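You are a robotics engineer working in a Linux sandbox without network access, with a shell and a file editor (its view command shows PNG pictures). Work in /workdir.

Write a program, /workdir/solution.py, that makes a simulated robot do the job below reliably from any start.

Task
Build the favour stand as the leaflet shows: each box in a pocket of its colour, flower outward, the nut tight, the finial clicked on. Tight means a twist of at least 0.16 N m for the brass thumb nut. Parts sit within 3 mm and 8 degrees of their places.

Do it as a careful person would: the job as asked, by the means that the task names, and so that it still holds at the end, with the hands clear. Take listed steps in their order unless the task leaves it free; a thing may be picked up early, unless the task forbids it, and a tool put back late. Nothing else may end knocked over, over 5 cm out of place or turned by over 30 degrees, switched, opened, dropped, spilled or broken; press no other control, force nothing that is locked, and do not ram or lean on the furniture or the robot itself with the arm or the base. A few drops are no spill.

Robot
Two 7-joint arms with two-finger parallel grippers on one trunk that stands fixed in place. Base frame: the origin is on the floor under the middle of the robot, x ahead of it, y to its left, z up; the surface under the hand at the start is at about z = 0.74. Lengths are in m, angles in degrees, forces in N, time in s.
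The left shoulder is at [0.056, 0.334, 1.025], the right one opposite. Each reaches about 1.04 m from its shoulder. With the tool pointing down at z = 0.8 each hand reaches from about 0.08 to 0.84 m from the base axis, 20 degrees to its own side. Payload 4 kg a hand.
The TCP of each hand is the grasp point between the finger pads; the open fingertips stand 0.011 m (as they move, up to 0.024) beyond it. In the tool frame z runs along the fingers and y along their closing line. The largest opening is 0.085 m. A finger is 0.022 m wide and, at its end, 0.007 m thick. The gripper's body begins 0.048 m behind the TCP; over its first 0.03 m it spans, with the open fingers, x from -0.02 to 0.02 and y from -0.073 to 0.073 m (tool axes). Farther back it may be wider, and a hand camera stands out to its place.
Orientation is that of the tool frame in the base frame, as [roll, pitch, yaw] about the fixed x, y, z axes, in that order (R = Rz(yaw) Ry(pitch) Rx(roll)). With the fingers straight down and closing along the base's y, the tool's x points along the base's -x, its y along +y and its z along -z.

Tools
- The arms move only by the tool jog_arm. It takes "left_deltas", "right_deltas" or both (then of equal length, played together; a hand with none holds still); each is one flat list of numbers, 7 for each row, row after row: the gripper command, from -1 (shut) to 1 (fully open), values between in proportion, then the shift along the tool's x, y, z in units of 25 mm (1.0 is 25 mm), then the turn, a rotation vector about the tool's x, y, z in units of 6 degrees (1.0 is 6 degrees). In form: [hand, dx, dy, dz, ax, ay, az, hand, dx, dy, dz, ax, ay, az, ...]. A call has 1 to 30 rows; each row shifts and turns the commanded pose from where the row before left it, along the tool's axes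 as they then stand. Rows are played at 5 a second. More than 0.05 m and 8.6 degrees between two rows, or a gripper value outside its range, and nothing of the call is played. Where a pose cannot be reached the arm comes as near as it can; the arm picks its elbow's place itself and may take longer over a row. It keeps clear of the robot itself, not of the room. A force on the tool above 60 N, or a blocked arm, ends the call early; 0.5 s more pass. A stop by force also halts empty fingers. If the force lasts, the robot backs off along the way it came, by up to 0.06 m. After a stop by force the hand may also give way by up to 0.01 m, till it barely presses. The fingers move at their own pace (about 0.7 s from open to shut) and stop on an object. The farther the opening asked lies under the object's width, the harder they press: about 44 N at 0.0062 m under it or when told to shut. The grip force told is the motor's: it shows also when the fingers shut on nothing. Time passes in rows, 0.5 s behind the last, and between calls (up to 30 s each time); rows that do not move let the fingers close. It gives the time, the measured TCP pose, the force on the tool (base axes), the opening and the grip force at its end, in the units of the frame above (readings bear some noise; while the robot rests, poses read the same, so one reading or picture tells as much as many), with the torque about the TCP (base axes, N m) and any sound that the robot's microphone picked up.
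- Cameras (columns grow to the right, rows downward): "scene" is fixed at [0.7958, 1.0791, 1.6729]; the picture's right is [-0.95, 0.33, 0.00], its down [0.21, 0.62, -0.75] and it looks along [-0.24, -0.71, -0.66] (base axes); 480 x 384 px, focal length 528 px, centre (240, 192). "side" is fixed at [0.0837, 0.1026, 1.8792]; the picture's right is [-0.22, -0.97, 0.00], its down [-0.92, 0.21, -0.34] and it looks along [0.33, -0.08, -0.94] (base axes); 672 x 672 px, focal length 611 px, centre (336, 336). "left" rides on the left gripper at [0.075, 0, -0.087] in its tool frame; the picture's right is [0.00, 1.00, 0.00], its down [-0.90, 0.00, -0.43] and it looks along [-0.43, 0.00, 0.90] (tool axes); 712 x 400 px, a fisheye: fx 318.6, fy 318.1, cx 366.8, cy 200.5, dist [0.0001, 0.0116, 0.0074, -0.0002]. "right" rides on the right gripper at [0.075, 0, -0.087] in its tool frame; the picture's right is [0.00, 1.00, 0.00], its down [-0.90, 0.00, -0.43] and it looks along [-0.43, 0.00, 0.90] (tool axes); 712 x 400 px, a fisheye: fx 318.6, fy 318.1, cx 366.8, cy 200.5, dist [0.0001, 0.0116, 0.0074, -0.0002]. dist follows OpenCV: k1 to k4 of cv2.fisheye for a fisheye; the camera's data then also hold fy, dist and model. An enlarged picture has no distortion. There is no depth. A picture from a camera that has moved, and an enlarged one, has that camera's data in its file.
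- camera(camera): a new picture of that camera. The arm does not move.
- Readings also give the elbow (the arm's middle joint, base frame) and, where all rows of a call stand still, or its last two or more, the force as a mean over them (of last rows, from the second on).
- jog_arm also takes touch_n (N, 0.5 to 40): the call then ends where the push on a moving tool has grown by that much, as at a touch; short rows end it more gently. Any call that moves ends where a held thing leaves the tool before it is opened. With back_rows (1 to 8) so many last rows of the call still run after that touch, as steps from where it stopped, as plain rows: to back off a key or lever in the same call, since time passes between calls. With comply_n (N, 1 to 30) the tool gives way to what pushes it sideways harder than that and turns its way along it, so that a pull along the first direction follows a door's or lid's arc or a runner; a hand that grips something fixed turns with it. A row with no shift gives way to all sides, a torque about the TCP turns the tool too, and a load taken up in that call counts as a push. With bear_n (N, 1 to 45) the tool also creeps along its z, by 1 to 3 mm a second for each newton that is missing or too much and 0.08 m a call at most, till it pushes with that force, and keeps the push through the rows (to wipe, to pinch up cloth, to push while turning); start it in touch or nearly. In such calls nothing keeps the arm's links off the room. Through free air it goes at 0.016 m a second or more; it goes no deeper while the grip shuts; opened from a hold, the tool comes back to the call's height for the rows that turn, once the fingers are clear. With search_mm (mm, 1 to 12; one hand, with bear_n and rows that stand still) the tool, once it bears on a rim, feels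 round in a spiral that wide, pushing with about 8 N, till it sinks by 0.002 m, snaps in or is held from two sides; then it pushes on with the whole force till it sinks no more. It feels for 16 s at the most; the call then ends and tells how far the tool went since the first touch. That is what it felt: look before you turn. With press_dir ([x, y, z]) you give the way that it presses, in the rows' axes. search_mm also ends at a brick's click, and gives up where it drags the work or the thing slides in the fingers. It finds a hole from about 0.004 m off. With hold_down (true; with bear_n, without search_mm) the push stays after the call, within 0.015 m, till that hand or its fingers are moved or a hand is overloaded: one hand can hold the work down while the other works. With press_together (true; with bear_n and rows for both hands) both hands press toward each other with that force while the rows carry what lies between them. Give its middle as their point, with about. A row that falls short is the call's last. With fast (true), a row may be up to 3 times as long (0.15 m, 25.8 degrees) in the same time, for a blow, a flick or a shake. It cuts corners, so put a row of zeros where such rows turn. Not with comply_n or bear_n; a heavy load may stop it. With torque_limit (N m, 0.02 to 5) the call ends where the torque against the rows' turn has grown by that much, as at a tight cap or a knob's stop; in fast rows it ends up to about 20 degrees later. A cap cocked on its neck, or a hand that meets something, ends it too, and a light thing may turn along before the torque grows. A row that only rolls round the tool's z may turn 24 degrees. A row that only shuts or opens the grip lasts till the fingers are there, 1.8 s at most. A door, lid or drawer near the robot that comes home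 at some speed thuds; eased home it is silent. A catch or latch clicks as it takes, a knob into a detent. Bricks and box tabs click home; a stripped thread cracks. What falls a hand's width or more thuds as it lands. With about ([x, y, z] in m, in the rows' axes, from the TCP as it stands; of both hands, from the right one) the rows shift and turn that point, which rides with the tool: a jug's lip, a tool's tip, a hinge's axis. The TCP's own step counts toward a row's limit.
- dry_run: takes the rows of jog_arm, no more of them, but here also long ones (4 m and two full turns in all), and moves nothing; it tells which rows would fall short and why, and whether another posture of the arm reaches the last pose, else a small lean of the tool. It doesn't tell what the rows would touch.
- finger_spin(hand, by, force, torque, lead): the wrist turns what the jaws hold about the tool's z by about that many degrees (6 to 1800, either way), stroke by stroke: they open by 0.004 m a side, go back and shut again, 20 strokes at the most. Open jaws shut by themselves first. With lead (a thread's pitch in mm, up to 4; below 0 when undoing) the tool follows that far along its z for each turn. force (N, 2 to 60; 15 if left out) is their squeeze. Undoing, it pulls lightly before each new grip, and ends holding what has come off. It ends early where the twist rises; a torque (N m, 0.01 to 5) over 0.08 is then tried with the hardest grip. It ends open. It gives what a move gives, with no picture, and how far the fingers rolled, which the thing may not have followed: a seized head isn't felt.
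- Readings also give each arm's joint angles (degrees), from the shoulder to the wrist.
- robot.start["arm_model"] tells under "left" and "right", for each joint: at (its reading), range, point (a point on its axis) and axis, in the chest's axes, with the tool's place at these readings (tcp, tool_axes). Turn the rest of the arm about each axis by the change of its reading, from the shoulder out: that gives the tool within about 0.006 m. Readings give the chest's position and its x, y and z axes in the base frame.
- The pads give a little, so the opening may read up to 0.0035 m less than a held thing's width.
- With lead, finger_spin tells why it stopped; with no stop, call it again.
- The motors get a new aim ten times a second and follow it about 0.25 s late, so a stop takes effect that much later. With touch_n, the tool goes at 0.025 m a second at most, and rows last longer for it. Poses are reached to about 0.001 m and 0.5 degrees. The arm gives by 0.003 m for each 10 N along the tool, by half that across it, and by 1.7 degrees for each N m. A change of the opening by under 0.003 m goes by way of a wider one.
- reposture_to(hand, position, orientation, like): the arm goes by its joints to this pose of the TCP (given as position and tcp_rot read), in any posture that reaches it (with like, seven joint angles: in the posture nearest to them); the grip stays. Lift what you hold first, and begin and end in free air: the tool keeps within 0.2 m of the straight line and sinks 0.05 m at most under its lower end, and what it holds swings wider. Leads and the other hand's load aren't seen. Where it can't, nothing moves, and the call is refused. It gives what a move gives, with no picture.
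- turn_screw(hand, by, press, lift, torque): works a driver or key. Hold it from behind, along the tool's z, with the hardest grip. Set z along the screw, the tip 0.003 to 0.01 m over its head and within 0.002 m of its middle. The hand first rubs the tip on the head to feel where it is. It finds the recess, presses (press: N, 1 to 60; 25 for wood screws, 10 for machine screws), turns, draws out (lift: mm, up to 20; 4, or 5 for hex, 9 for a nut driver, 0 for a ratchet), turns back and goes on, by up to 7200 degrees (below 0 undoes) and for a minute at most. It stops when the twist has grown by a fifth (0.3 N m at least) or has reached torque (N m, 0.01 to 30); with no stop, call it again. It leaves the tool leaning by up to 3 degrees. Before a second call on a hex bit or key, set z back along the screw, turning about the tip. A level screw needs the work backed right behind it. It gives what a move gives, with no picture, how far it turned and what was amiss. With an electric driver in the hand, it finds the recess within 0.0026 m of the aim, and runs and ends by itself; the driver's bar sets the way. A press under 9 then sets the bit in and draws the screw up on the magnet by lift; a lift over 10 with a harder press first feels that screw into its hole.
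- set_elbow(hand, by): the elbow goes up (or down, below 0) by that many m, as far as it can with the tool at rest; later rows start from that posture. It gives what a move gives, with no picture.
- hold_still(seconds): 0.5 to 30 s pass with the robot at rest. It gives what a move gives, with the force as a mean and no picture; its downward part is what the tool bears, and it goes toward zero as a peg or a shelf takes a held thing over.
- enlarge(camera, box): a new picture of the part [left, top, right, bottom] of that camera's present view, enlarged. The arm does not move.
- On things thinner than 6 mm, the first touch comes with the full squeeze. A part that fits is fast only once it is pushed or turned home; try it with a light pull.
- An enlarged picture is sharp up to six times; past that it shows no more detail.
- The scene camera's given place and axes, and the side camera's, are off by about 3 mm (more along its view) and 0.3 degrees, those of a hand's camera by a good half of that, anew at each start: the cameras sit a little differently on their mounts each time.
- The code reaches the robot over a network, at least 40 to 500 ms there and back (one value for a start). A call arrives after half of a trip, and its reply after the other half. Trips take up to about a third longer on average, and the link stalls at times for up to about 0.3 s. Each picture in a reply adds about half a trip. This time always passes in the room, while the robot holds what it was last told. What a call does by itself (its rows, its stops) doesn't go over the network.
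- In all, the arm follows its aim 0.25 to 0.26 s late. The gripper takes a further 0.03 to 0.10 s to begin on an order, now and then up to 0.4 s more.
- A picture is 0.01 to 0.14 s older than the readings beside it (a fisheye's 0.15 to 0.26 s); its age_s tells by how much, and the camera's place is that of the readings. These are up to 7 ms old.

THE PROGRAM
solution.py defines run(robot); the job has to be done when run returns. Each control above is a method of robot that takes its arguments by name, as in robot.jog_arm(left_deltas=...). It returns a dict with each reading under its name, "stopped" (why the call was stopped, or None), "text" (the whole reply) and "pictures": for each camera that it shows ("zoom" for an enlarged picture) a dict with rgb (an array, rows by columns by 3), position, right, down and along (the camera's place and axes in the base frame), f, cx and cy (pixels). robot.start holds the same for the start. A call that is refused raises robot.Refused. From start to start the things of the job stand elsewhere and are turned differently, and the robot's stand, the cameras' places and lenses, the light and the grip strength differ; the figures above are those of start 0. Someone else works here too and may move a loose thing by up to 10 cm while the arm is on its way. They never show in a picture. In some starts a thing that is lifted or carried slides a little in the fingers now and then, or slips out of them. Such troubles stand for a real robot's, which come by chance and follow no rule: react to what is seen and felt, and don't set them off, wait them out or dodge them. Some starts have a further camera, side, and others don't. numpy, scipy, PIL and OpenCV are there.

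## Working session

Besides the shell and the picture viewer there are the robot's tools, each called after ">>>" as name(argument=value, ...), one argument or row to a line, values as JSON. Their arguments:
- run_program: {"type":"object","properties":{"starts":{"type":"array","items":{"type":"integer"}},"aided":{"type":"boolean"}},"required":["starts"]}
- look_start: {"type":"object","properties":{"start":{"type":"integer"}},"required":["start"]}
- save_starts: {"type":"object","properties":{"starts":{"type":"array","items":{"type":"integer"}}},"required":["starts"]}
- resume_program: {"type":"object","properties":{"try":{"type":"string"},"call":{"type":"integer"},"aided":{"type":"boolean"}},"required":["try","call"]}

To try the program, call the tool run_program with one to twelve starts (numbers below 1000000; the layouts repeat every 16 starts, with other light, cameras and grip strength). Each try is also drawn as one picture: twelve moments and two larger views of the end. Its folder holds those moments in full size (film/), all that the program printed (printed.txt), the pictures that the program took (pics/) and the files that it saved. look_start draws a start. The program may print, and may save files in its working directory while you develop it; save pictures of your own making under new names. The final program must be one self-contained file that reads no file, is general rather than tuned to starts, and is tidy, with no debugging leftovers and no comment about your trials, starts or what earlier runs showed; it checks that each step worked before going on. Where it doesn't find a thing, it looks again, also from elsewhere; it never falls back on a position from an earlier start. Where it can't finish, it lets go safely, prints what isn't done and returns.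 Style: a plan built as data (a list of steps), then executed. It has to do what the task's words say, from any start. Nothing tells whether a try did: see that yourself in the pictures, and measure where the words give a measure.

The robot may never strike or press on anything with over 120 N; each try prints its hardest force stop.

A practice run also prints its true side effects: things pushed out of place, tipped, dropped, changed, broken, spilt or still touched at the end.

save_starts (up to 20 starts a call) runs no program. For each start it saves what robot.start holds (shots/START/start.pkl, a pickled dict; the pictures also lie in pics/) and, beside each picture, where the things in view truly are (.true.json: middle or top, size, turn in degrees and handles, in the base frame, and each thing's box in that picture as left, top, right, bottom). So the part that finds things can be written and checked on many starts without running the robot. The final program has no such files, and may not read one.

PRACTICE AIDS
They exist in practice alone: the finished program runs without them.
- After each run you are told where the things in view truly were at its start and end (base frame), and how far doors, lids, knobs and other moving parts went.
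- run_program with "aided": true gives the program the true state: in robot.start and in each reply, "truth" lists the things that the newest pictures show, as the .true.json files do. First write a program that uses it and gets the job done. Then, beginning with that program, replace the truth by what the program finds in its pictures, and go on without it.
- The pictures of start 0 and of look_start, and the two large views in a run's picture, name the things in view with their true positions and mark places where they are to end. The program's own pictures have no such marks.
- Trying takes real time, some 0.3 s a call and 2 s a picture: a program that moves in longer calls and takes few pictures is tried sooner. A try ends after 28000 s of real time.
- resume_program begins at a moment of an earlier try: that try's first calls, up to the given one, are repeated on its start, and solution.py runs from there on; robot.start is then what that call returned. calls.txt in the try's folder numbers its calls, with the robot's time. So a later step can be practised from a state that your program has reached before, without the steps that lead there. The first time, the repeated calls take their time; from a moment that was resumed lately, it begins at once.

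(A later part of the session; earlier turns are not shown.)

```bash
cd /workdir && grep -v ' pic ' runs/021_start43/log.txt | awk '$1>=75' | sed -E 's/cpu [0-9.]+ //; s/, /,/g; s/ +/ /g; s/F \[.*\] Tz -?[0-9.]+ //; s/\[[0-9]+(,[0-9]+){7,}\]/[..]/' | cut -c1-150 | awk 'NR<42 || /REFUSED|PRINT|CHOOSE|FOUND/ || ($1>290)' | head -90
```

```text
77 . 34 repo r [0.5672,-0.1652,1.0194] [0.1,0.2,0.0] 2 [19,27,2,75,0,71,-78] w 0.0854 0.0 
83 . 36 repo r [0.3602,-0.3598,1.0698] [0.2,0.2,-0.2] 2 [-8,-18,1,122,-4,52,11] w 0.0854 0.0 
88 . 37 repo l [0.5243,-0.0984,1.0033] [-0.0,0.1,-0.1] 0 [42,30,0,76,0,50,-79] w 0.0851 0.1 
93 . 39 repo l [0.5249,-0.0984,1.0035] [0.6,0.1,0.1] 0 [42,31,0,76,0,50,0] w 0.0851 0.1 
99 . 41 repo l [0.5243,-0.0987,1.0036] [-0.0,-0.2,0.2] 2 [40,31,-2,76,1,50,78] w 0.0851 0.1 
99 FOUND 14 nut[0.3918,-0.2666,0.7533]t180.0y52 blue box[0.5203,0.0642,0.7712]t0.0y175 blue box[0.3418,-0.0796,0.771]t0.0y112 blue box[0.3767,0.3006,0
134 . 43 repo l [0.4957,0.346,1.0503] [-0.3,-0.0,0.3] 0 [-2,14,0,89,0,71,2] w 0.0851 0.1 
136 . 45 repo l [0.6564,0.3252,1.0493] [0.4,-0.8,-0.7] 0 [0,22,0,82,0,50,0] w 0.0851 0.1 
140 . 47 repo l [0.6458,0.1757,1.0697] [-0.2,-0.3,-0.3] 2 [24,16,2,100,37,25,-50] w 0.0851 0.0 
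143 . 49 repo l [0.5858,-0.0139,1.0706] [-0.2,0.1,0.6] 1 [51,23,1,93,58,42,-87] w 0.0851 0.0 
147 . 51 repo l [0.5163,0.0662,1.0499] [0.3,0.2,-0.1] 2 [31,24,-2,76,6,71,-35] w 0.0851 0.1 
151 . 53 repo l [0.3598,0.36,1.0698] [-0.2,0.0,-0.2] 0 [-9,-18,1,122,-5,52,12] w 0.0851 0.1 
154 . 55 repo r [0.496,-0.5341,1.0499] [-0.0,-0.1,-0.1] 0 [-26,20,0,80,-2,74,27] w 0.0854 0.1 
156 . 57 repo r [0.6562,-0.5139,1.0499] [0.2,0.1,-0.1] 0 [-22,27,0,75,-10,54,26] w 0.0854 0.1 
160 . 59 repo r [0.6458,-0.364,1.0698] [-0.2,-0.0,-0.2] 3 [30,14,44,106,-45,24,44] w 0.0854 0.2 
165 . 61 repo r [0.5561,-0.2713,0.9715] [-0.3,-0.4,-0.4] 1 [6,15,-4,110,16,30,-22] w 0.0854 0.0 
169 . 62 repo r [0.586,-0.1735,1.0699] [-0.0,0.5,-0.1] 3 [-15,15,-53,112,78,36,-90] w 0.0854 0.1 
174 . 64 repo r [0.516,-0.2537,1.0504] [-0.0,0.3,0.4] 1 [9,14,-1,89,2,65,-11] w 0.0854 0.1 
177 . 66 repo r [0.36,-0.3605,1.0698] [0.0,-0.5,-0.2] 0 [-9,-18,0,122,-5,51,12] w 0.0854 0.1 
177 fit base 1 [..] d [-0.02,-0.12,-0.0] [-0.0,-0.0,0.0] sup 0.48 2295
177 fit base 1 [..] d [-0.48,1.1,0.83] [0.0,-0.0,0.2] sup 0.48 2296
177 fit base 1 [..] d [0.11,0.05,-0.0] [-0.0,-0.0,-0.0] sup 0.48 2296
177 FOUND 13 nut[0.3919,-0.266,0.7536]t0.0y91 blue box[0.5203,0.0643,0.7712]t0.0y175 blue box[0.3414,-0.0794,0.7705]t3.2y114 blue box[0.3765,0.3007,0.
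210 . 68 repo l [0.3856,0.2057,1.0498] [-0.4,-0.3,-0.2] 5 [17,2,-5,103,2,69,-23] w 0.0851 0.1 
213 . 70 repo l [0.5466,0.1862,1.0502] [0.6,0.2,0.2] 0 [22,12,1,97,12,48,-28] w 0.0851 0.0 
217 . 72 repo l [0.5355,0.0364,1.0695] [-0.5,0.4,-0.5] 1 [50,15,1,101,50,42,-81] w 0.0851 0.1 
219 . 74 repo l [0.4755,-0.1541,1.0701] [-0.5,-0.1,0.1] 1 [56,34,-22,78,67,70,-99] w 0.0851 0.1 
224 . 76 repo l [0.4059,-0.0738,1.0509] [-0.1,0.2,0.9] 0 [53,26,0,72,8,75,-56] w 0.0851 0.0 
228 . 78 repo l [0.3606,0.36,1.0704] [0.6,0.0,0.4] 0 [-9,-18,0,121,-5,52,12] w 0.0851 0.0 
232 . 80 repo r [0.3861,-0.6743,1.05] [0.1,-0.3,0.0] 2 [-47,20,2,80,-4,75,50] w 0.0854 0.1 
234 . 82 repo r [0.5463,-0.654,1.0498] [0.3,-0.0,-0.2] 0 [-42,24,0,79,-19,58,49] w 0.0854 0.1 
237 . 84 repo r [0.5356,-0.5041,1.0698] [-0.4,-0.1,-0.2] 0 [-34,5,0,114,-50,30,71] w 0.0854 0.0 
240 . 86 repo r [0.4756,-0.3141,1.0702] [-0.4,-0.1,0.2] 4 [-62,-20,-47,133,-71,23,69] w 0.0854 0.1 
245 . 88 repo r [0.4063,-0.3939,1.0498] [0.3,0.1,-0.2] 9 [-22,0,-9,106,-2,63,13] w 0.0854 0.0 
247 . 90 repo r [0.3602,-0.3596,1.0703] [0.2,0.4,0.3] 0 [-9,-18,0,121,-5,52,12] w 0.0854 0.1 
247 fit base 1 [..] d [0.09,-0.01,-0.0] [-0.0,-0.0,0.0] sup 0.5 2302
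247 fit base 1 [..] d [-0.42,1.18,0.8] [0.0,-0.0,0.2] sup 0.5 2304
247 fit base 1 [..] d [0.13,0.06,-0.0] [-0.0,-0.0,0.0] sup 0.5 2303
247 FOUND 13 nut[0.3922,-0.2659,0.7536]t0.0y90 blue box[0.5204,0.0642,0.7711]t0.0y175 blue box[0.3418,-0.0797,0.7704]t1.6y113 blue box[0.3767,0.3007,0
247 CHOOSE right blue box[0.3418,-0.0797,0.7704]t1.6y113 grasp 12 cost 1.2 open 0.062 -> [0.486,-0.141,0.763] True
281 . 92 repo r [0.3407,-0.0775,0.8425] [-0.1,0.4,-0.1] 1 [42,26,-1,115,3,38,-22] w 0.0854 0.1 
299 . 99 repo r [0.4846,-0.1408,0.8624] [-0.3,0.2,-0.1] 3 [21,32,-3,98,2,48,144] w 0.0459 9.7 
299 fit base 1 [47] d [-1.39,-1.43,0.0] [0.0,0.0,-0.8] sup 0.45 39
299 PRINT Looking again: the stand is not where it was.
300 . 101 jog_ r 3 [0.4868,-0.1409,0.9021] [21,29,-4,95,2,55,144] w 0.0459 8.6 
307 . 102 repo r [0.4461,-0.6039,1.0505] [0.1,0.1,0.5] 0 [-37,20,0,81,-3,74,38] w 0.0459 9.4 
309 . 104 repo r [0.6067,-0.5843,1.0502] [0.7,-0.3,0.2] 1 [-32,25,-1,77,-14,56,37] w 0.0459 9.4 
313 . 106 repo r [0.5961,-0.4341,1.0697] [0.1,-0.1,-0.3] 4 [29,10,55,112,-56,30,66] w 0.0459 9.1 
313 REFUSED reposture_to it found no way there; nothing moved
313 REFUSED reposture_to it found no way there; nothing moved
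315 . 108 jog_ r 3 [0.6041,-0.417,1.0849] [31,8,54,113,-58,26,67] w 0.0459 9.4 
316 . 109 jog_ r 3 [0.6115,-0.3981,1.0986] [33,6,51,114,-60,21,67] w 0.0459 9.4 
318 . 110 jog_ r 3 [0.6164,-0.383,1.1111] [34,5,49,115,-62,16,68] w 0.0459 9.4 
319 . 111 jog_ r 2 [0.6189,-0.3665,1.124] [36,3,47,115,-63,13,68] w 0.0459 9.2 
320 . 112 jog_ r 2 [0.6196,-0.3525,1.133] [38,2,46,116,-64,9,68] w 0.0459 9.0 
321 . 113 jog_ r 2 [0.6178,-0.3383,1.1406] [39,1,43,117,-66,5,68] w 0.0459 9.2 
323 . 114 jog_ r 2 [0.6153,-0.3263,1.1441] [40,0,42,118,-67,2,68] w 0.0459 9.2 
324 . 115 jog_ r 2 [0.6113,-0.3149,1.1462] [42,0,40,119,-67,0,67] w 0.0459 9.1 
324 REFUSED reposture_to it found no way there; nothing moved
326 . 116 repo r [0.5869,-0.2763,1.1461] [0.2,-0.3,-0.0] 5 [68,-6,54,122,-82,-14,78] w 0.0459 9.1 
328 . 117 repo r [0.5357,-0.2435,1.0696] [-0.3,0.5,-0.4] 2 [102,-11,74,126,-100,-29,92] w 0.0459 9.3 
328 REFUSED reposture_to it found no way there; nothing moved
328 REFUSED reposture_to it found no way there; nothing moved
330 . 119 jog_ r 3 [0.547,-0.2358,1.0873] [101,-11,73,125,-97,-27,90] w 0.0459 9.2 
332 . 120 jog_ r 3 [0.5578,-0.2249,1.1025] [100,-11,73,124,-93,-24,86] w 0.0459 8.9 
333 . 121 jog_ r 2 [0.5627,-0.2155,1.1181] [98,-11,70,124,-90,-24,83] w 0.0459 9.3 
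334 . 122 jog_ r 2 [0.5699,-0.2053,1.1323] [99,-12,71,123,-87,-23,81] w 0.0459 9.2 
335 . 123 jog_ r 2 [0.5744,-0.1949,1.1457] [99,-13,70,122,-83,-21,79] w 0.0459 9.5 
336 . 124 jog_ r 2 [0.5769,-0.1849,1.1564] [100,-14,70,122,-82,-20,78] w 0.0459 9.4 
338 . 125 jog_ r 2 [0.5794,-0.1771,1.1665] [100,-14,70,121,-81,-19,78] w 0.0426 0.0 {'heard': 'thud,thud'}
338 PRINT Looking again: the blue box has left the fingers.
338 PRINT Looking again: the right arm has no free way.
338 PRINT Looking again: the right arm has no free way.
338 PRINT Looking again: the right arm has no free way.
338 PRINT Looking again: the right arm has no free way.
338 PRINT Looking again: the right arm has no free way.
338 PRINT While clearing up: the right arm has no free way.
338 PRINT Not done: four blue boxes in the blue pockets; four mint boxes in the mint pockets; the long pillar on the rod; the upper tier on the rod; t
338 END base[0.5875,-0.1587,0.8393]t0.0y170 nut[0.3922,-0.2659,0.7536]t0.0y90 blue box[0.5204,0.0642,0.7711]t0.0y175 blue box[0.5888,-0.1743,1.1605]t6
```

```bash
cd /workdir; wc -l src/*; cat src/60_job.py
```

```text
  129 src/10_frames.py
  267 src/20_parts.py
  255 src/30_vision.py
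  268 src/35_finding.py
  251 src/40_arm.py
  132 src/50_planning.py
  614 src/60_job.py
 1916 total
# ---------------------------------------------------------------------------- the job

# Where the parts of a kind go: their poses on the parent part; how far above them they first meet
# what they fit into; from how far above they are brought down; and how far above they may be let go.
Seating = namedtuple("Seating", "kind parent seats mouth rise slack")

# Survey poses of the left hand: offset from the board's middle, height, and forward tilt.
SURVEY = [((-0.05, 0.44), 1.05, 5), ((0.11, 0.42), 1.05, 25), ((0.1, 0.27), 1.07, 45),
          ((0.04, 0.08), 1.07, 50), ((-0.03, 0.16), 1.05, 10)]
TIGHT = 0.21  # N m, with a margin over what the task asks for
NUT_HOME = 0.1565  # the height of the tightened nut on the base


def looking_down(x, y, z, tilt):
    return shift(x, y, z) @ turn("z", 180) @ DOWN @ turn("y", tilt)


def furniture(board):
    """The table and what stands round it, placed by the board."""
    far, high = 2.0, (0.5, 2.0)
    around = [block((-far, far), (-far, far), (0.5, TABLE_TOP)),
              block(*np.outer(BOARD_HALF + 0.004, (-1, 1)), (0.7, BOARD_TOP)),
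              block((-far, far), (-far, -0.68), high),
              block((0.59, far), (-far, far), high),
              block((-0.1, far), (0.7, far), (0.5, 0.95)),
              block((0.32, far), (0.34, far), (1.05, 2.0)),
              block((0.32, far), (-far, -0.34), (1.05, 2.0))]
    return [solid.at(frame(board)) for solid in around]


def leaflet_solid(pose):
    """The room that the leaflet and its prop take up."""
    height = 0.27
    side = [(-0.01, 0), (0.2, 0), (LEAFLET_LEAN * height - 0.01, height), (0.2, height)]
    return Solid([(x, y, TABLE_TOP + z) for x, z in side for y in (-0.235, 0.235)]).at(pose)


def misfit(thing, seat):
    """How far a thing is from a seat, in metres and in degrees."""
    kind, poses = thing.kind, [thing.pose @ flip for flip in thing.kind.flips]
    if kind.is_round:
        tilt = min(angle(pose[:3, 2], seat[:3, 2]) for pose in poses)
    else:
        tilt = min(norm(rotation_between(thing.pose @ yaw, seat)) for yaw in kind.turns)
    return norm(thing.middle - apply(seat, kind.middle)), tilt


def is_seated(thing, seat):
    distance, tilt = misfit(thing, seat)
    return distance < (0.005 if thing.kind.is_round else 0.003) and tilt < 7  # the rod centres round parts


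class Job:
    def __init__(self, robot):
        self.link = Link(robot)
        self.arms = [Arm(self.link, "left"), Arm(self.link, "right")]
        self.trunk = [block((-0.1, 0.17), (-0.48, 0.48), (0.5, 0.747)),
                      block((0.02, 0.1), (-0.04, 0.04), (0.7, 2.0))]
        self.trunk += [lathe((0.05, 0.7), (0.05, 1.06), count=8).at(frame(arm.shoulder * [1, 1, 0]))
                       for arm in self.arms]
        # Till the room has been seen, the hands stay high and near.
        self.room = [block((-2, 2), (-2, 2), (0.5, 0.94)), block((0.7, 2), (-2, 2), (0.5, 2)),
                     block((-2, 2), (-2, -0.58), (0.5, 2))]
        self.board, self.things, self.parking_room = None, [], {}
        self.up_to_date, self.twist = False, 0.0

    # -- what is where

    def built(self, kind=None):
        return [thing for thing in self.things if thing.built and kind in (None, thing.kind)]

    def loose(self, kind=None):
        return [thing for thing in self.things if not thing.built and kind in (None, thing.kind)]

    def others(self, *things):
        return [thing for thing in self.things if thing not in things]

    def obstacles(self, arm, *ignored):
        """All that an arm has to keep clear of, with the other arm parked."""
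        things = [solid for thing in self.others(arm.load, *ignored) for solid in thing.solids]
        return self.room + self.trunk + things + self.parking_room[self.other(arm).name]

    def other(self, arm):
        return self.arms[arm is self.arms[0]]

    def free_seats(self, seating):
        seats = [self.built(seating.parent)[0].pose @ seat for seat in seating.seats]
        return [seat for seat in seats
                if all(misfit(thing, seat)[0] > 0.02 for thing in self.built(seating.kind))]

    # -- getting about

    def travel(self, arm, way, solids=None):
        if solids is None:
            self.park(self.other(arm))
            solids = self.obstacles(arm)
        goal = arm.exact(way.joints, way.pose)
        for stop in route(arm, goal, solids)[:-1]:
            arm.swing(stop)
        arm.swing(goal, way.pose)

    def visit(self, arm, pose):
        """Takes a hand to a pose, if it can get there."""
        way = reach(arm, [pose], arm.width, self.obstacles(arm))
        if way:
            self.travel(arm, way)
        return way

    def park(self, arm):
        if not arm.parked:
            solids = self.room + self.trunk + self.other(arm).solids
            solids += [solid for thing in self.others(arm.load) for solid in thing.solids]
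            pose = looking_down(0.36, 0.36 * arm.side, 1.07, 25)
            self.travel(arm, reach(arm, [pose], arm.width, self.room), solids)
            arm.parked, self.parking_room[arm.name] = True, arm.solids

    # -- looking

    def snapshot(self, arm, *zoom):
        view = arm.look(*zoom)
        view.screen += arm.load.solids if arm.load else []
        return view

    def first_look(self):
        """Parks the hands, and learns the cameras' white and where the table stands."""
        views = []
        for arm in sorted(self.arms, key=lambda arm: -abs(arm.pose[1, 3])):
            self.park(arm)
            own = [arm.first_view, arm.look()]
            balance_white(own)
            views += own
        self.board = find_board(views)
        self.room = furniture(self.board) + [block((self.board[0] + 0.26, 2), (-2, 2), (0.5, 1.02))]

    def sweep(self, offset):
        """Wide views of the whole table from both hands."""
        views = []
        for arm in sorted(self.arms, key=lambda arm: arm.parked):
            for (x, y), z, tilt in SURVEY:
                x, y = self.board[:2] + offset + [x, y * arm.side]
                if self.visit(arm, looking_down(x, y, z, tilt)):
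                    if not arm.load and arm.opening < OPEN:
                        arm.grip(OPEN)
                    views.append(self.snapshot(arm))
            self.park(arm)
            views.append(self.snapshot(arm))
        return views

    def circle_stand(self, arm):
        """Close views of the stand, with the camera on different sides of it."""
        centre, views = self.built(BASE)[0].pose[:3, 3], []
        x, y = (centre - arm.shoulder)[:2]
        lean = turn("z", np.degrees(np.arctan2(y, x))) @ turn("y", -np.clip(100 * np.hypot(x, y) - 50, 0, 25))
        for roll in (260, 180, 100):
            pose = frame(centre + [0, 0, 0.035]) @ lean @ turn("z", roll) @ DOWN @ shift(z=-0.235)
            if self.visit(arm, pose):
                views.append(self.snapshot(arm, centre + [0, 0, 0.02], 0.14))
        return views

    def fit_stand(self, parts, views, play, reaches=COARSE):
        """Fits parts of the stand as one body that slides on the board."""
        return fit(parts, views, self.others(*parts), parts[0].pose,
                   (play, play, 1e-5), (0.001, 0.001, 1000 * play), reaches)

    def find_stand(self, views):
        """Finds the base, and moves along with it what has been built on it."""
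        stand = self.built()
        result = stand and self.fit_stand(stand, views, 0.003)
        if result and result.support > 0.65:
            self.move_stand(result.motion)
        elif not (base := find_plate(BASE, views, [], [BOARD_TOP])):
            return False
        elif stand:
            pose = min((base.pose @ yaw for yaw in BASE.turns),
                       key=lambda pose: norm(rotation_between(pose, stand[0].pose)))
            pose[2, 3] = stand[0].pose[2, 3]
            self.move_stand(pose @ inv(stand[0].pose))
            self.move_stand(self.fit_stand(stand, views, 0.005).motion)
        else:
            base.built, self.things = True, [base]
            calibrate(base, views + [view for arm in self.arms[::-1] for view in self.circle_stand(arm)])
        if self.built(TIER):
            self.follow_stand(views, TIER)
        return True

    def move_stand(self, motion):
        for thing in self.built():
            thing.pose = motion @ thing.pose

    def survey(self):
        """Finds everything anew, looking from other places while something is missing."""
        if self.up_to_date:
            return
        if self.board is None:
            self.first_look()
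        views, held = [], [arm.load for arm in self.arms if arm.load]
        for offset in ((0, 0), (0.05, 0.07), (-0.06, -0.07)):
            views = views[-12:] + self.sweep(offset)
            if not self.things:
                for arm in self.arms:
                    balance_white([view for view in views if view.camera is arm.camera])
                self.board = find_board(views)
                self.room = furniture(self.board) + [leaflet_solid(find_leaflet(views, self.board))]
            if self.find_stand(views):
                stand = [thing for thing in self.built() if not self.is_gone(thing, views)]
                area = [block((-0.21, 0.5), (-0.69, 0.69), (0, 0.87)).at(frame(self.board)),
                        lathe((0.03, 0), (0.03, 0.2)).at(stand[0].pose)]
                self.things = stand + held + find_parts(views, stand + held, area)
                self.up_to_date = True
                if len(self.things) == sum(KIT.values()):
                    return
        if not self.up_to_date:
            raise Unfinished("the base was not found")

    def is_gone(self, thing, views):
        if isinstance(thing.kind, Plate):
            return False
        share = colour_share(thing, views, self.others(thing))
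        return share is not None and share < 0.2

    def follow_stand(self, views, parent=BASE):
        """Checks on the stand and follows it if it has shifted a little; the tier has play on the rod."""
        stand = self.built()
        if parent is TIER:
            stand = self.built(TIER) + self.built(PINK)
        result = self.fit_stand(stand, views, 0.002, COARSE[1:])
        if result.count >= 24:
            if result.support < 0.5:
                raise Surprise("the stand is not where it was")
            for thing in self.built():
                turns_along = parent is BASE or thing in stand
                moved = result.motion if turns_along else frame(
                    apply(result.motion, stand[0].middle) - stand[0].middle)
                thing.pose = moved @ thing.pose

    def check_neighbours(self, thing, view):
        for other in self.loose():
            if other is not thing and norm(other.middle - thing.middle) < 0.2 and self.is_gone(other, [view]):
                raise Surprise(f"a {other.kind.name} is not where it was")

    def check_load(self, arm, view):
        """Measures how the part sits in the fingers; gives False if it is not made out."""
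        seen, agreed = find_in_hand(arm.load, arm.pose, view, self.others(arm.load))
        if agreed > 0.5:
            arm.load.pose, arm.hold = seen.pose, inv(arm.pose) @ seen.pose
        return agreed > 0.5

    # -- choosing

    def picks(self, thing, grasps):
        found = []
        for arm in self.arms:
            obstacles = self.obstacles(arm, thing)
            found += filter(None, (plan_pick(arm, thing, grasp, obstacles) for grasp in grasps))
        return found

    def endings(self, seating, seat, *ignored):
        """For each arm and grasp that can bring a part to the seat, what that costs."""
        kind, costs = seating.kind, {}
        for arm in self.arms:
            obstacles = self.obstacles(arm, *ignored)
            for grasp in kind.grasps:
                place = plan_place(arm, inv(grasp.pose), grasp.width,
                                   [seat @ yaw for yaw in kind.turns], seating.rise, obstacles)
                if place:
                    costs[arm, id(grasp)] = place.cost + 2 * arm.parked
        return costs

    def free_spots(self, thing):
        """Places on the board with room round them, the handiest first."""
        half = BOARD_HALF - (0.086 if thing.kind is TIER else 0.045)
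        spots = grid(np.linspace(-half[0], half[0], 7), np.linspace(-half[1], half[1], 21), BOARD_TOP)
        spots = spots.reshape(-1, 3) + self.board
        solids = [solid for other in self.others(thing) for solid in other.solids]
        room = gaps(spots[:, None] + [0, 0, 0.008], solids, 0.2).min(1) - thing.kind.radius
        cost = norm(spots[:, :2] - [0.42, 0], axis=1) + 4 * (0.06 - room).clip(min=0)
        return [spots[index] for index in np.argsort(cost) if room[index] > 0.02]

    def plan_relay(self, thing, picks, wanted):
        """A pick, and a place on the board from which one of the wanted grasps can take over.

        Failing that, a place where the thing at least lies in a better way.
        """
        kind, fallback = thing.kind, None
        obstacles = {arm: self.obstacles(arm, thing) for arm in self.arms}
        takers = [(arm, grasp) for arm in self.arms for grasp in kind.grasps if (arm, id(grasp)) in wanted]
        takers.sort(key=lambda taker: taker[1].cost + wanted[taker[0], id(taker[1])])
        for rest, spot in itertools.product(kind.rests, self.free_spots(thing)[:12]):
            lying = shift(z=-apply(rest, kind.skin)[:, 2].min()) @ rest
            lying = frame(-apply(lying, kind.middle) * [1, 1, 0]) @ lying
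            options = []
            for yaw, pick in itertools.product(yaws(30), sorted(picks, key=lambda pick: pick.cost)[:6]):
                target = frame(spot) @ yaw @ lying
                place = plan_lay(pick.arm, inv(pick.grasp.pose), pick.grasp.width, target, obstacles[pick.arm])
                if place:
                    options.append((pick.cost + place.cost, pick, target))
            for _, pick, target in sorted(options, key=lambda option: option[0]):
                fallback = fallback or (pick, target)
                if not takers or any(plan_pick(arm, Thing(kind, target), grasp, obstacles[arm])
                                     for arm, grasp in takers[:4]):
                    return pick, target
            if fallback and rest is not kind.rests[0]:
                break
        return fallback

    def choose(self, seating):
        """The next pick for a seating, with either its seat or a place on the board."""
        things = self.loose(seating.kind)
        if not things:
            raise Unfinished(f"no {seating.kind.name} was found")
        picks = {thing: self.picks(thing, thing.kind.grasps) for thing in things}
        astray = [thing for thing in things if norm(thing.middle[:2] - self.built(BASE)[0].middle[:2]) < 0.15]
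< truncated 29 characters >{}
        for seat in self.free_seats(seating):
            endings = self.endings(seating, seat, *astray)
            wanted.update(endings)
            options = [(pick.cost + endings[pick.arm, id(pick.grasp)], pick, seat)
                       for thing in astray or things for pick in picks[thing]
                       if (pick.arm, id(pick.grasp)) in endings]
            if options:
                direct.append(min(options, key=lambda option: option[0]))
        if direct:  # the hardest seat first, while there is still a choice of parts
            _, pick, seat = max(direct, key=lambda option: option[0])
            return pick, seat, True
        for thing in sorted(things, key=lambda thing: min([pick.cost for pick in picks[thing]] + [np.inf])):
            picks[thing] = picks[thing] or self.picks(thing, thing.kind.rough_grasps)
            relay = picks[thing] and wanted and self.plan_relay(thing, picks[thing], wanted)
            if relay:
                return (*relay, False)
        # Something is in the way: move the nearest loose thing aside.
        focus = things[0].middle if wanted else self.free_seats(seating)[0][:3, 3]
        for thing in sorted(self.loose(), key=lambda thing: norm(thing.middle - focus)):
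            if (thing is not things[0] or not wanted) and norm(thing.middle - focus) < 0.15:
                relay = self.plan_relay(thing, self.picks(thing, thing.kind.grasps), {})
                if relay:
                    return (*relay, False)
        raise Surprise(f"no way was found to bring the {seating.kind.name} to its place")

    # -- handling

    def pick_up(self, pick):
        """Takes up a part; gives False if a close look calls for another plan."""
        arm, thing, kind = pick.arm, pick.thing, pick.thing.kind
        self.travel(arm, pick.reach)
        arm.grip(pick.opening)
        wide = arm.look()
        self.check_neighbours(thing, wide)
        views = [wide] if isinstance(kind, (Box, Plate)) else [arm.look(thing.middle, kind.radius + 0.015)]
        others = self.others(thing)
        seen, agreed = refit(Thing(kind, thing.pose @ pick.symmetry), views, others,
                             (0.004, 0.004, 0.001), (3, 3, 8))
        if agreed < 0.6:
            raise Surprise(f"the {kind.name} is not where it was")
        seen = settle(seen, agreed, views, others)[0]
        same = not isinstance(kind, Box) or face_flower(seen, views, others)
        thing.pose, tool = seen.pose, seen.pose @ pick.grasp.pose
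        if not same or not reach(arm, [tool @ BACK_OFF, tool], pick.opening, self.obstacles(arm, thing)):
            return False
        arm.glide(tool @ shift(z=-0.04))
        if arm.glide(tool, touch_n=5)["stopped"]:
            arm.glide(arm.pose @ BACK_OFF)
            raise Surprise(f"the fingers met something beside the {kind.name}")
        arm.grip(pick.grasp.width - kind.squeeze)
        if not arm.gripping or abs(arm.width - pick.grasp.width) > 0.004:
            arm.grip(pick.opening)
            arm.glide(arm.pose @ BACK_OFF)
            raise Surprise(f"the fingers did not close on the {kind.name} as expected")
        # The pads have centred the part between them.
        error = inv(tool) @ arm.pose
        arm.load, arm.hold = thing, shift(-error[0, 3], 0, -error[2, 3]) @ inv(pick.grasp.pose)
        base = self.built(BASE)[0].pose
        on_rod = norm((thing.middle - base[:3, 3])[:2]) < 0.015
        rise = max(0.06, on_rod * (base[2, 3] + STUD_TOP + 0.02 - thing.pose[2, 3]))
        arm.glide(shift(z=rise) @ arm.pose)
        return True

    def let_go(self, arm):
        arm.load = None
        arm.grip(arm.width + 0.011)
        arm.glide(arm.pose @ BACK_OFF)

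    def set_aside(self, arm, target=None):
        """Sets the load down on the board."""
        thing = arm.load
        place = target is not None and plan_lay(arm, arm.hold, arm.width, target, self.obstacles(arm))
        if not place:
            grasp = Grasp(inv(arm.hold), arm.width, 0)
            relay = self.plan_relay(thing, [Pick(0, arm, thing, None, grasp, None, None)], {})
            place = relay and plan_lay(arm, arm.hold, arm.width, relay[1], self.obstacles(arm))
        if place:
            self.travel(arm, place.reach)
            self.check_load(arm, arm.look())
        else:
            self.park(arm)
        depth = apply(arm.pose, arm.skin)[:, 2].min() - TABLE_TOP + 0.003
        goal = shift(z=-depth) @ arm.aim
        if place and norm(rotation_between(thing.pose, place.target)) < 25:
            goal = shift(z=-0.012) @ place.target @ inv(arm.hold)
        arm.glide(goal, slow=0.018, touch_n=3)
        self.let_go(arm)

    def seat_load(self, arm, seating, seat):
        """Brings the load to a seat and lowers it home; gives False if it would not go."""
        kind, thing, parent = seating.kind, arm.load, self.built(seating.parent)[0]
        place = plan_place(arm, arm.hold, arm.width, [seat @ yaw for yaw in kind.turns],
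                           seating.rise, self.obstacles(arm))
        if not place:
            return False
        on_parent = inv(parent.pose) @ place.target
        self.travel(arm, place.reach)
        for _ in range(3):
            view = arm.look()
            self.follow_stand([view], seating.parent)
            if not isinstance(kind, Box):
                view = arm.look(thing.middle, kind.radius + 0.012)
            target = parent.pose @ on_parent
            if not (self.check_load(arm, view) and norm(rotation_between(thing.pose, target)) < 30
                    and plan_place(arm, arm.hold, arm.width, [target], seating.rise, self.obstacles(arm))):
                return False
            above = shift(z=seating.rise) @ target @ inv(arm.hold)
            arm.glide(above)
            if self.lower(arm, seating, target):
                return True
            arm.glide(shift(z=(above - arm.pose)[2, 3]) @ arm.pose)
        return False

    def lower(self, arm, seating, target):
        """Lowers the load, feeling for the way in if it stops short of its seat."""
        def height():
            return arm.load.pose[2, 3] - target[2, 3]

        def is_stopped_above(level, slow):
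            return arm.glide(shift(z=level) @ target @ inv(arm.hold), slow=slow, touch_n=4)["stopped"]

        if seating.mouth > 0.015 and is_stopped_above(seating.mouth - 0.006, 0.012):
            arm.feel_in(6)
            if height() > seating.mouth - 0.003:
                return False
            target = shift(*(arm.load.pose - target)[:2, 3]) @ target
        if seating.kind is FINIAL:
            clicks = self.link.clicks
            is_stopped_above(-0.003, 0.016)
            if self.link.clicks == clicks:
                arm.feel_in(12)
            return self.link.clicks > clicks or self.resists_pull(arm)
        while True:  # a part that rubs on the rod goes on from where the hand has given way
            before = height()
            is_stopped_above(-0.004, 0.014)
            if height() < seating.slack or before - height() < 0.002:
                return height() < seating.slack
            target = shift(*(arm.load.pose - target)[:2, 3]) @ target

    def resists_pull(self, arm):
        step = [*(0.0003 * arm.pose[2, :3]), 0, 0, 0]
        return bool(arm.jog([step] * 20, touch_n=2.5)["stopped"]) and arm.read("contact_force")[2] < -1

    def confirm(self, arm, thing, seating):
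        """Looks whether a part that has been let go sits in its seat."""
        kind = thing.kind
        seat = min(self.free_seats(seating), key=lambda seat: misfit(thing, seat)[0])
        view = arm.look() if isinstance(kind, (Box, Plate)) else arm.look(thing.middle, kind.radius + 0.015)
        guess = Thing(kind, shift(*(seat - thing.pose)[:3, 3]) @ thing.pose, built=True)
        play = ((0.002, 0.002, 0.001), (3, 3, 4)) if isinstance(kind, Box) else ((0.0007, 0.0007, 0.001), (1, 1, 4))
        seen, agreed = refit(guess, [view], self.others(thing), *play, COARSE[1:])
        if agreed > 0.5 and is_seated(seen, seat):
            thing.pose, thing.built = seen.pose, True
        elif kind is FINIAL:  # it has been heard or felt to hold
            thing.built = True
        else:
            raise Surprise(f"the {kind.name} does not sit in its place")

    # -- the steps

    def put(self, seating):
        """Fills all seats of a seating."""
        for _ in range(6 * len(seating.seats)):
            for seat, thing in itertools.product(self.free_seats(seating), self.loose(seating.kind)):
                held = any(arm.load is thing for arm in self.arms)
                thing.built |= is_seated(thing, seat) and not held and seating.kind is not FINIAL
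            if not self.free_seats(seating):
                return
            arm = next((arm for arm in self.arms if arm.load), None)
            if arm:
                self.set_aside(arm)
                continue
            pick, target, is_seat = self.choose(seating)
            if not self.pick_up(pick):
                continue
            if not is_seat:
                self.set_aside(pick.arm, target)
            elif self.seat_load(pick.arm, seating, target):
                self.let_go(pick.arm)
                self.confirm(pick.arm, pick.thing, seating)
            else:
                self.set_aside(pick.arm)
                raise Surprise(f"the {seating.kind.name} did not go in")
        raise Unfinished(f"the {seating.kind.name} would not go into its place")

    def tighten(self):
        """Spins the nut down with the fingers, then measures its twist."""
        if self.twist >= TIGHT:
            return
        nut, base, grasp = self.built(NUT)[0], self.built(BASE)[0], NUT.grasps[0]
        height = max(nut.middle[2] - NUT.middle[2] - base.pose[2, 3], NUT_HOME)
        targets = [base.pose @ shift(z=height) @ yaw for yaw in NUT.turns]
        places = [(plan_place(arm, inv(grasp.pose), 0.04, targets, 0.04, self.obstacles(arm, nut)), arm)
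                  for arm in self.arms]
        place, arm = min((pair for pair in places if pair[0]), default=(None, None),
                         key=lambda pair: pair[0].cost + 5 * pair[1].parked)
        if not place:
            raise Surprise("no hand gets at the nut")
        on_base = inv(base.pose) @ place.target
        self.travel(arm, place.reach)
        arm.grip(0.045)
        self.follow_stand([arm.look()], TIER)
        unloaded = arm.torque()
        if arm.glide(base.pose @ on_base @ grasp.pose, touch_n=5)["stopped"]:
            raise Surprise("the fingers met something beside the nut")
        for _ in range(7):
            if arm.act("finger_spin", hand=arm.name, by=1800, lead=1, torque=TIGHT)["stopped"]:
                self.twist = arm.try_twist(unloaded + TIGHT) - unloaded
                if self.twist >= TIGHT or arm.width < grasp.width - 0.004:
                    break
        arm.grip(0.045)
        arm.glide(arm.pose @ BACK_OFF)
        home = base.pose @ shift(z=NUT_HOME)
        seen, agreed = refit(Thing(NUT, home), [arm.look(home[:3, 3], 0.035)], self.others(nut),
                             (0.0005, 0.0005, 0.004), (1, 1, 1))
        nut.pose = seen.pose
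        if agreed < 0.5 or abs(nut.middle[2] - NUT.middle[2] - home[2, 3]) > 0.0033 or self.twist < TIGHT:
            self.twist = 0.0
            raise Surprise("the nut is not down and tight")
        print(f"The nut holds a twist of {self.twist:.2f} N m.")

    def inspect(self):
        """Looks over the finished stand from all sides; this leaves the hands parked."""
        views = self.sweep((0, 0))
        self.find_stand(views)
        for seating in SEATINGS:
            seats = [self.built(seating.parent)[0].pose @ seat for seat in seating.seats]
            for box in self.built(seating.kind):
                seen, agreed = refit(box, views, self.others(box), [0.002] * 3, [4] * 3)
                face_flower(seen, views, self.others(box))
                box.built = agreed > 0.5 and any(is_seated(seen, seat) for seat in seats)
        for thing in self.built(FINIAL):
            thing.built = not self.is_gone(thing, views)
        if self.loose():
            raise Surprise(f"a {self.loose()[0].kind.name} does not sit in its place")

    def recover(self):
        """Takes empty hands up and away from the work after a surprise."""
        self.up_to_date = False
        for arm in self.arms:
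            if not arm.parked and arm.pose[2, 3] < 0.97:
                arm.glide(shift(z=0.04) @ arm.pose)

    def give_up(self):
        """Puts down what is held and takes the hands clear, as far as that can be done."""
        for arm in self.arms:
            try:
                if arm.load:
                    self.set_aside(arm)
                self.park(arm)
            except (Surprise, Unfinished) as trouble:
                print(f"While clearing up: {trouble}.")


def in_pockets(kind, plate):
    return Seating(kind, plate, [pose for colour, pose in plate.pockets if colour == kind.colour],
                   mouth=0.006, rise=0.065, slack=0.0025)


def on_rod(kind, height, meets):
    return Seating(kind, BASE, [shift(z=height)], mouth=meets - height, rise=STUD_TOP + 0.02 - height,
                   slack=0.005 if kind is NUT else 0.012)


SEATINGS = [in_pockets(BLUE, BASE), in_pockets(MINT, BASE), in_pockets(PINK, TIER)]
Step = namedtuple("Step", "words action arguments", defaults=[()])
PLAN = [
    Step("find the base and the parts", Job.survey),
    Step("four blue boxes in the blue pockets", Job.put, [SEATINGS[0]]),
    Step("four mint boxes in the mint pockets", Job.put, [SEATINGS[1]]),
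    Step("the long pillar on the rod", Job.put, [on_rod(PILLAR, 0.014, SHOULDER)]),
    Step("the upper tier on the rod", Job.put, [on_rod(TIER, 0.089, SHOULDER)]),
    Step("the short collar on the rod", Job.put, [on_rod(COLLAR, 0.115, SHOULDER)]),
    Step("the nut on the stud", Job.put, [on_rod(NUT, 0.161, STUD_TOP)]),
    Step("the nut tight", Job.tighten),
    Step("four pink boxes in the pink pockets", Job.put, [SEATINGS[2]]),
    Step("the finial clicked on", Job.put, [on_rod(FINIAL, 0.172, STUD_TOP)]),
    Step("a last look, and the hands clear", Job.inspect),
]
SETBACKS = 12


def run(robot):
    """Works through the plan. After a surprise it starts over; steps that are done pass at once."""
    job, done = Job(robot), 0
    for setback in range(SETBACKS):
        try:
            if setback:
                job.recover()
            for index, step in enumerate(PLAN):
                step.action(job, *step.arguments)
                done = max(done, index + 1)
            print("The favour stand is built.")
            return
        except Surprise as surprise:
            print(f"Looking again: {surprise}.")
        except Unfinished as trouble:
            print(f"Cannot go on: {trouble}.")
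            break
    job.give_up()
    print("Not done: " + "; ".join(step.words for step in PLAN[done:]) + ".")
```

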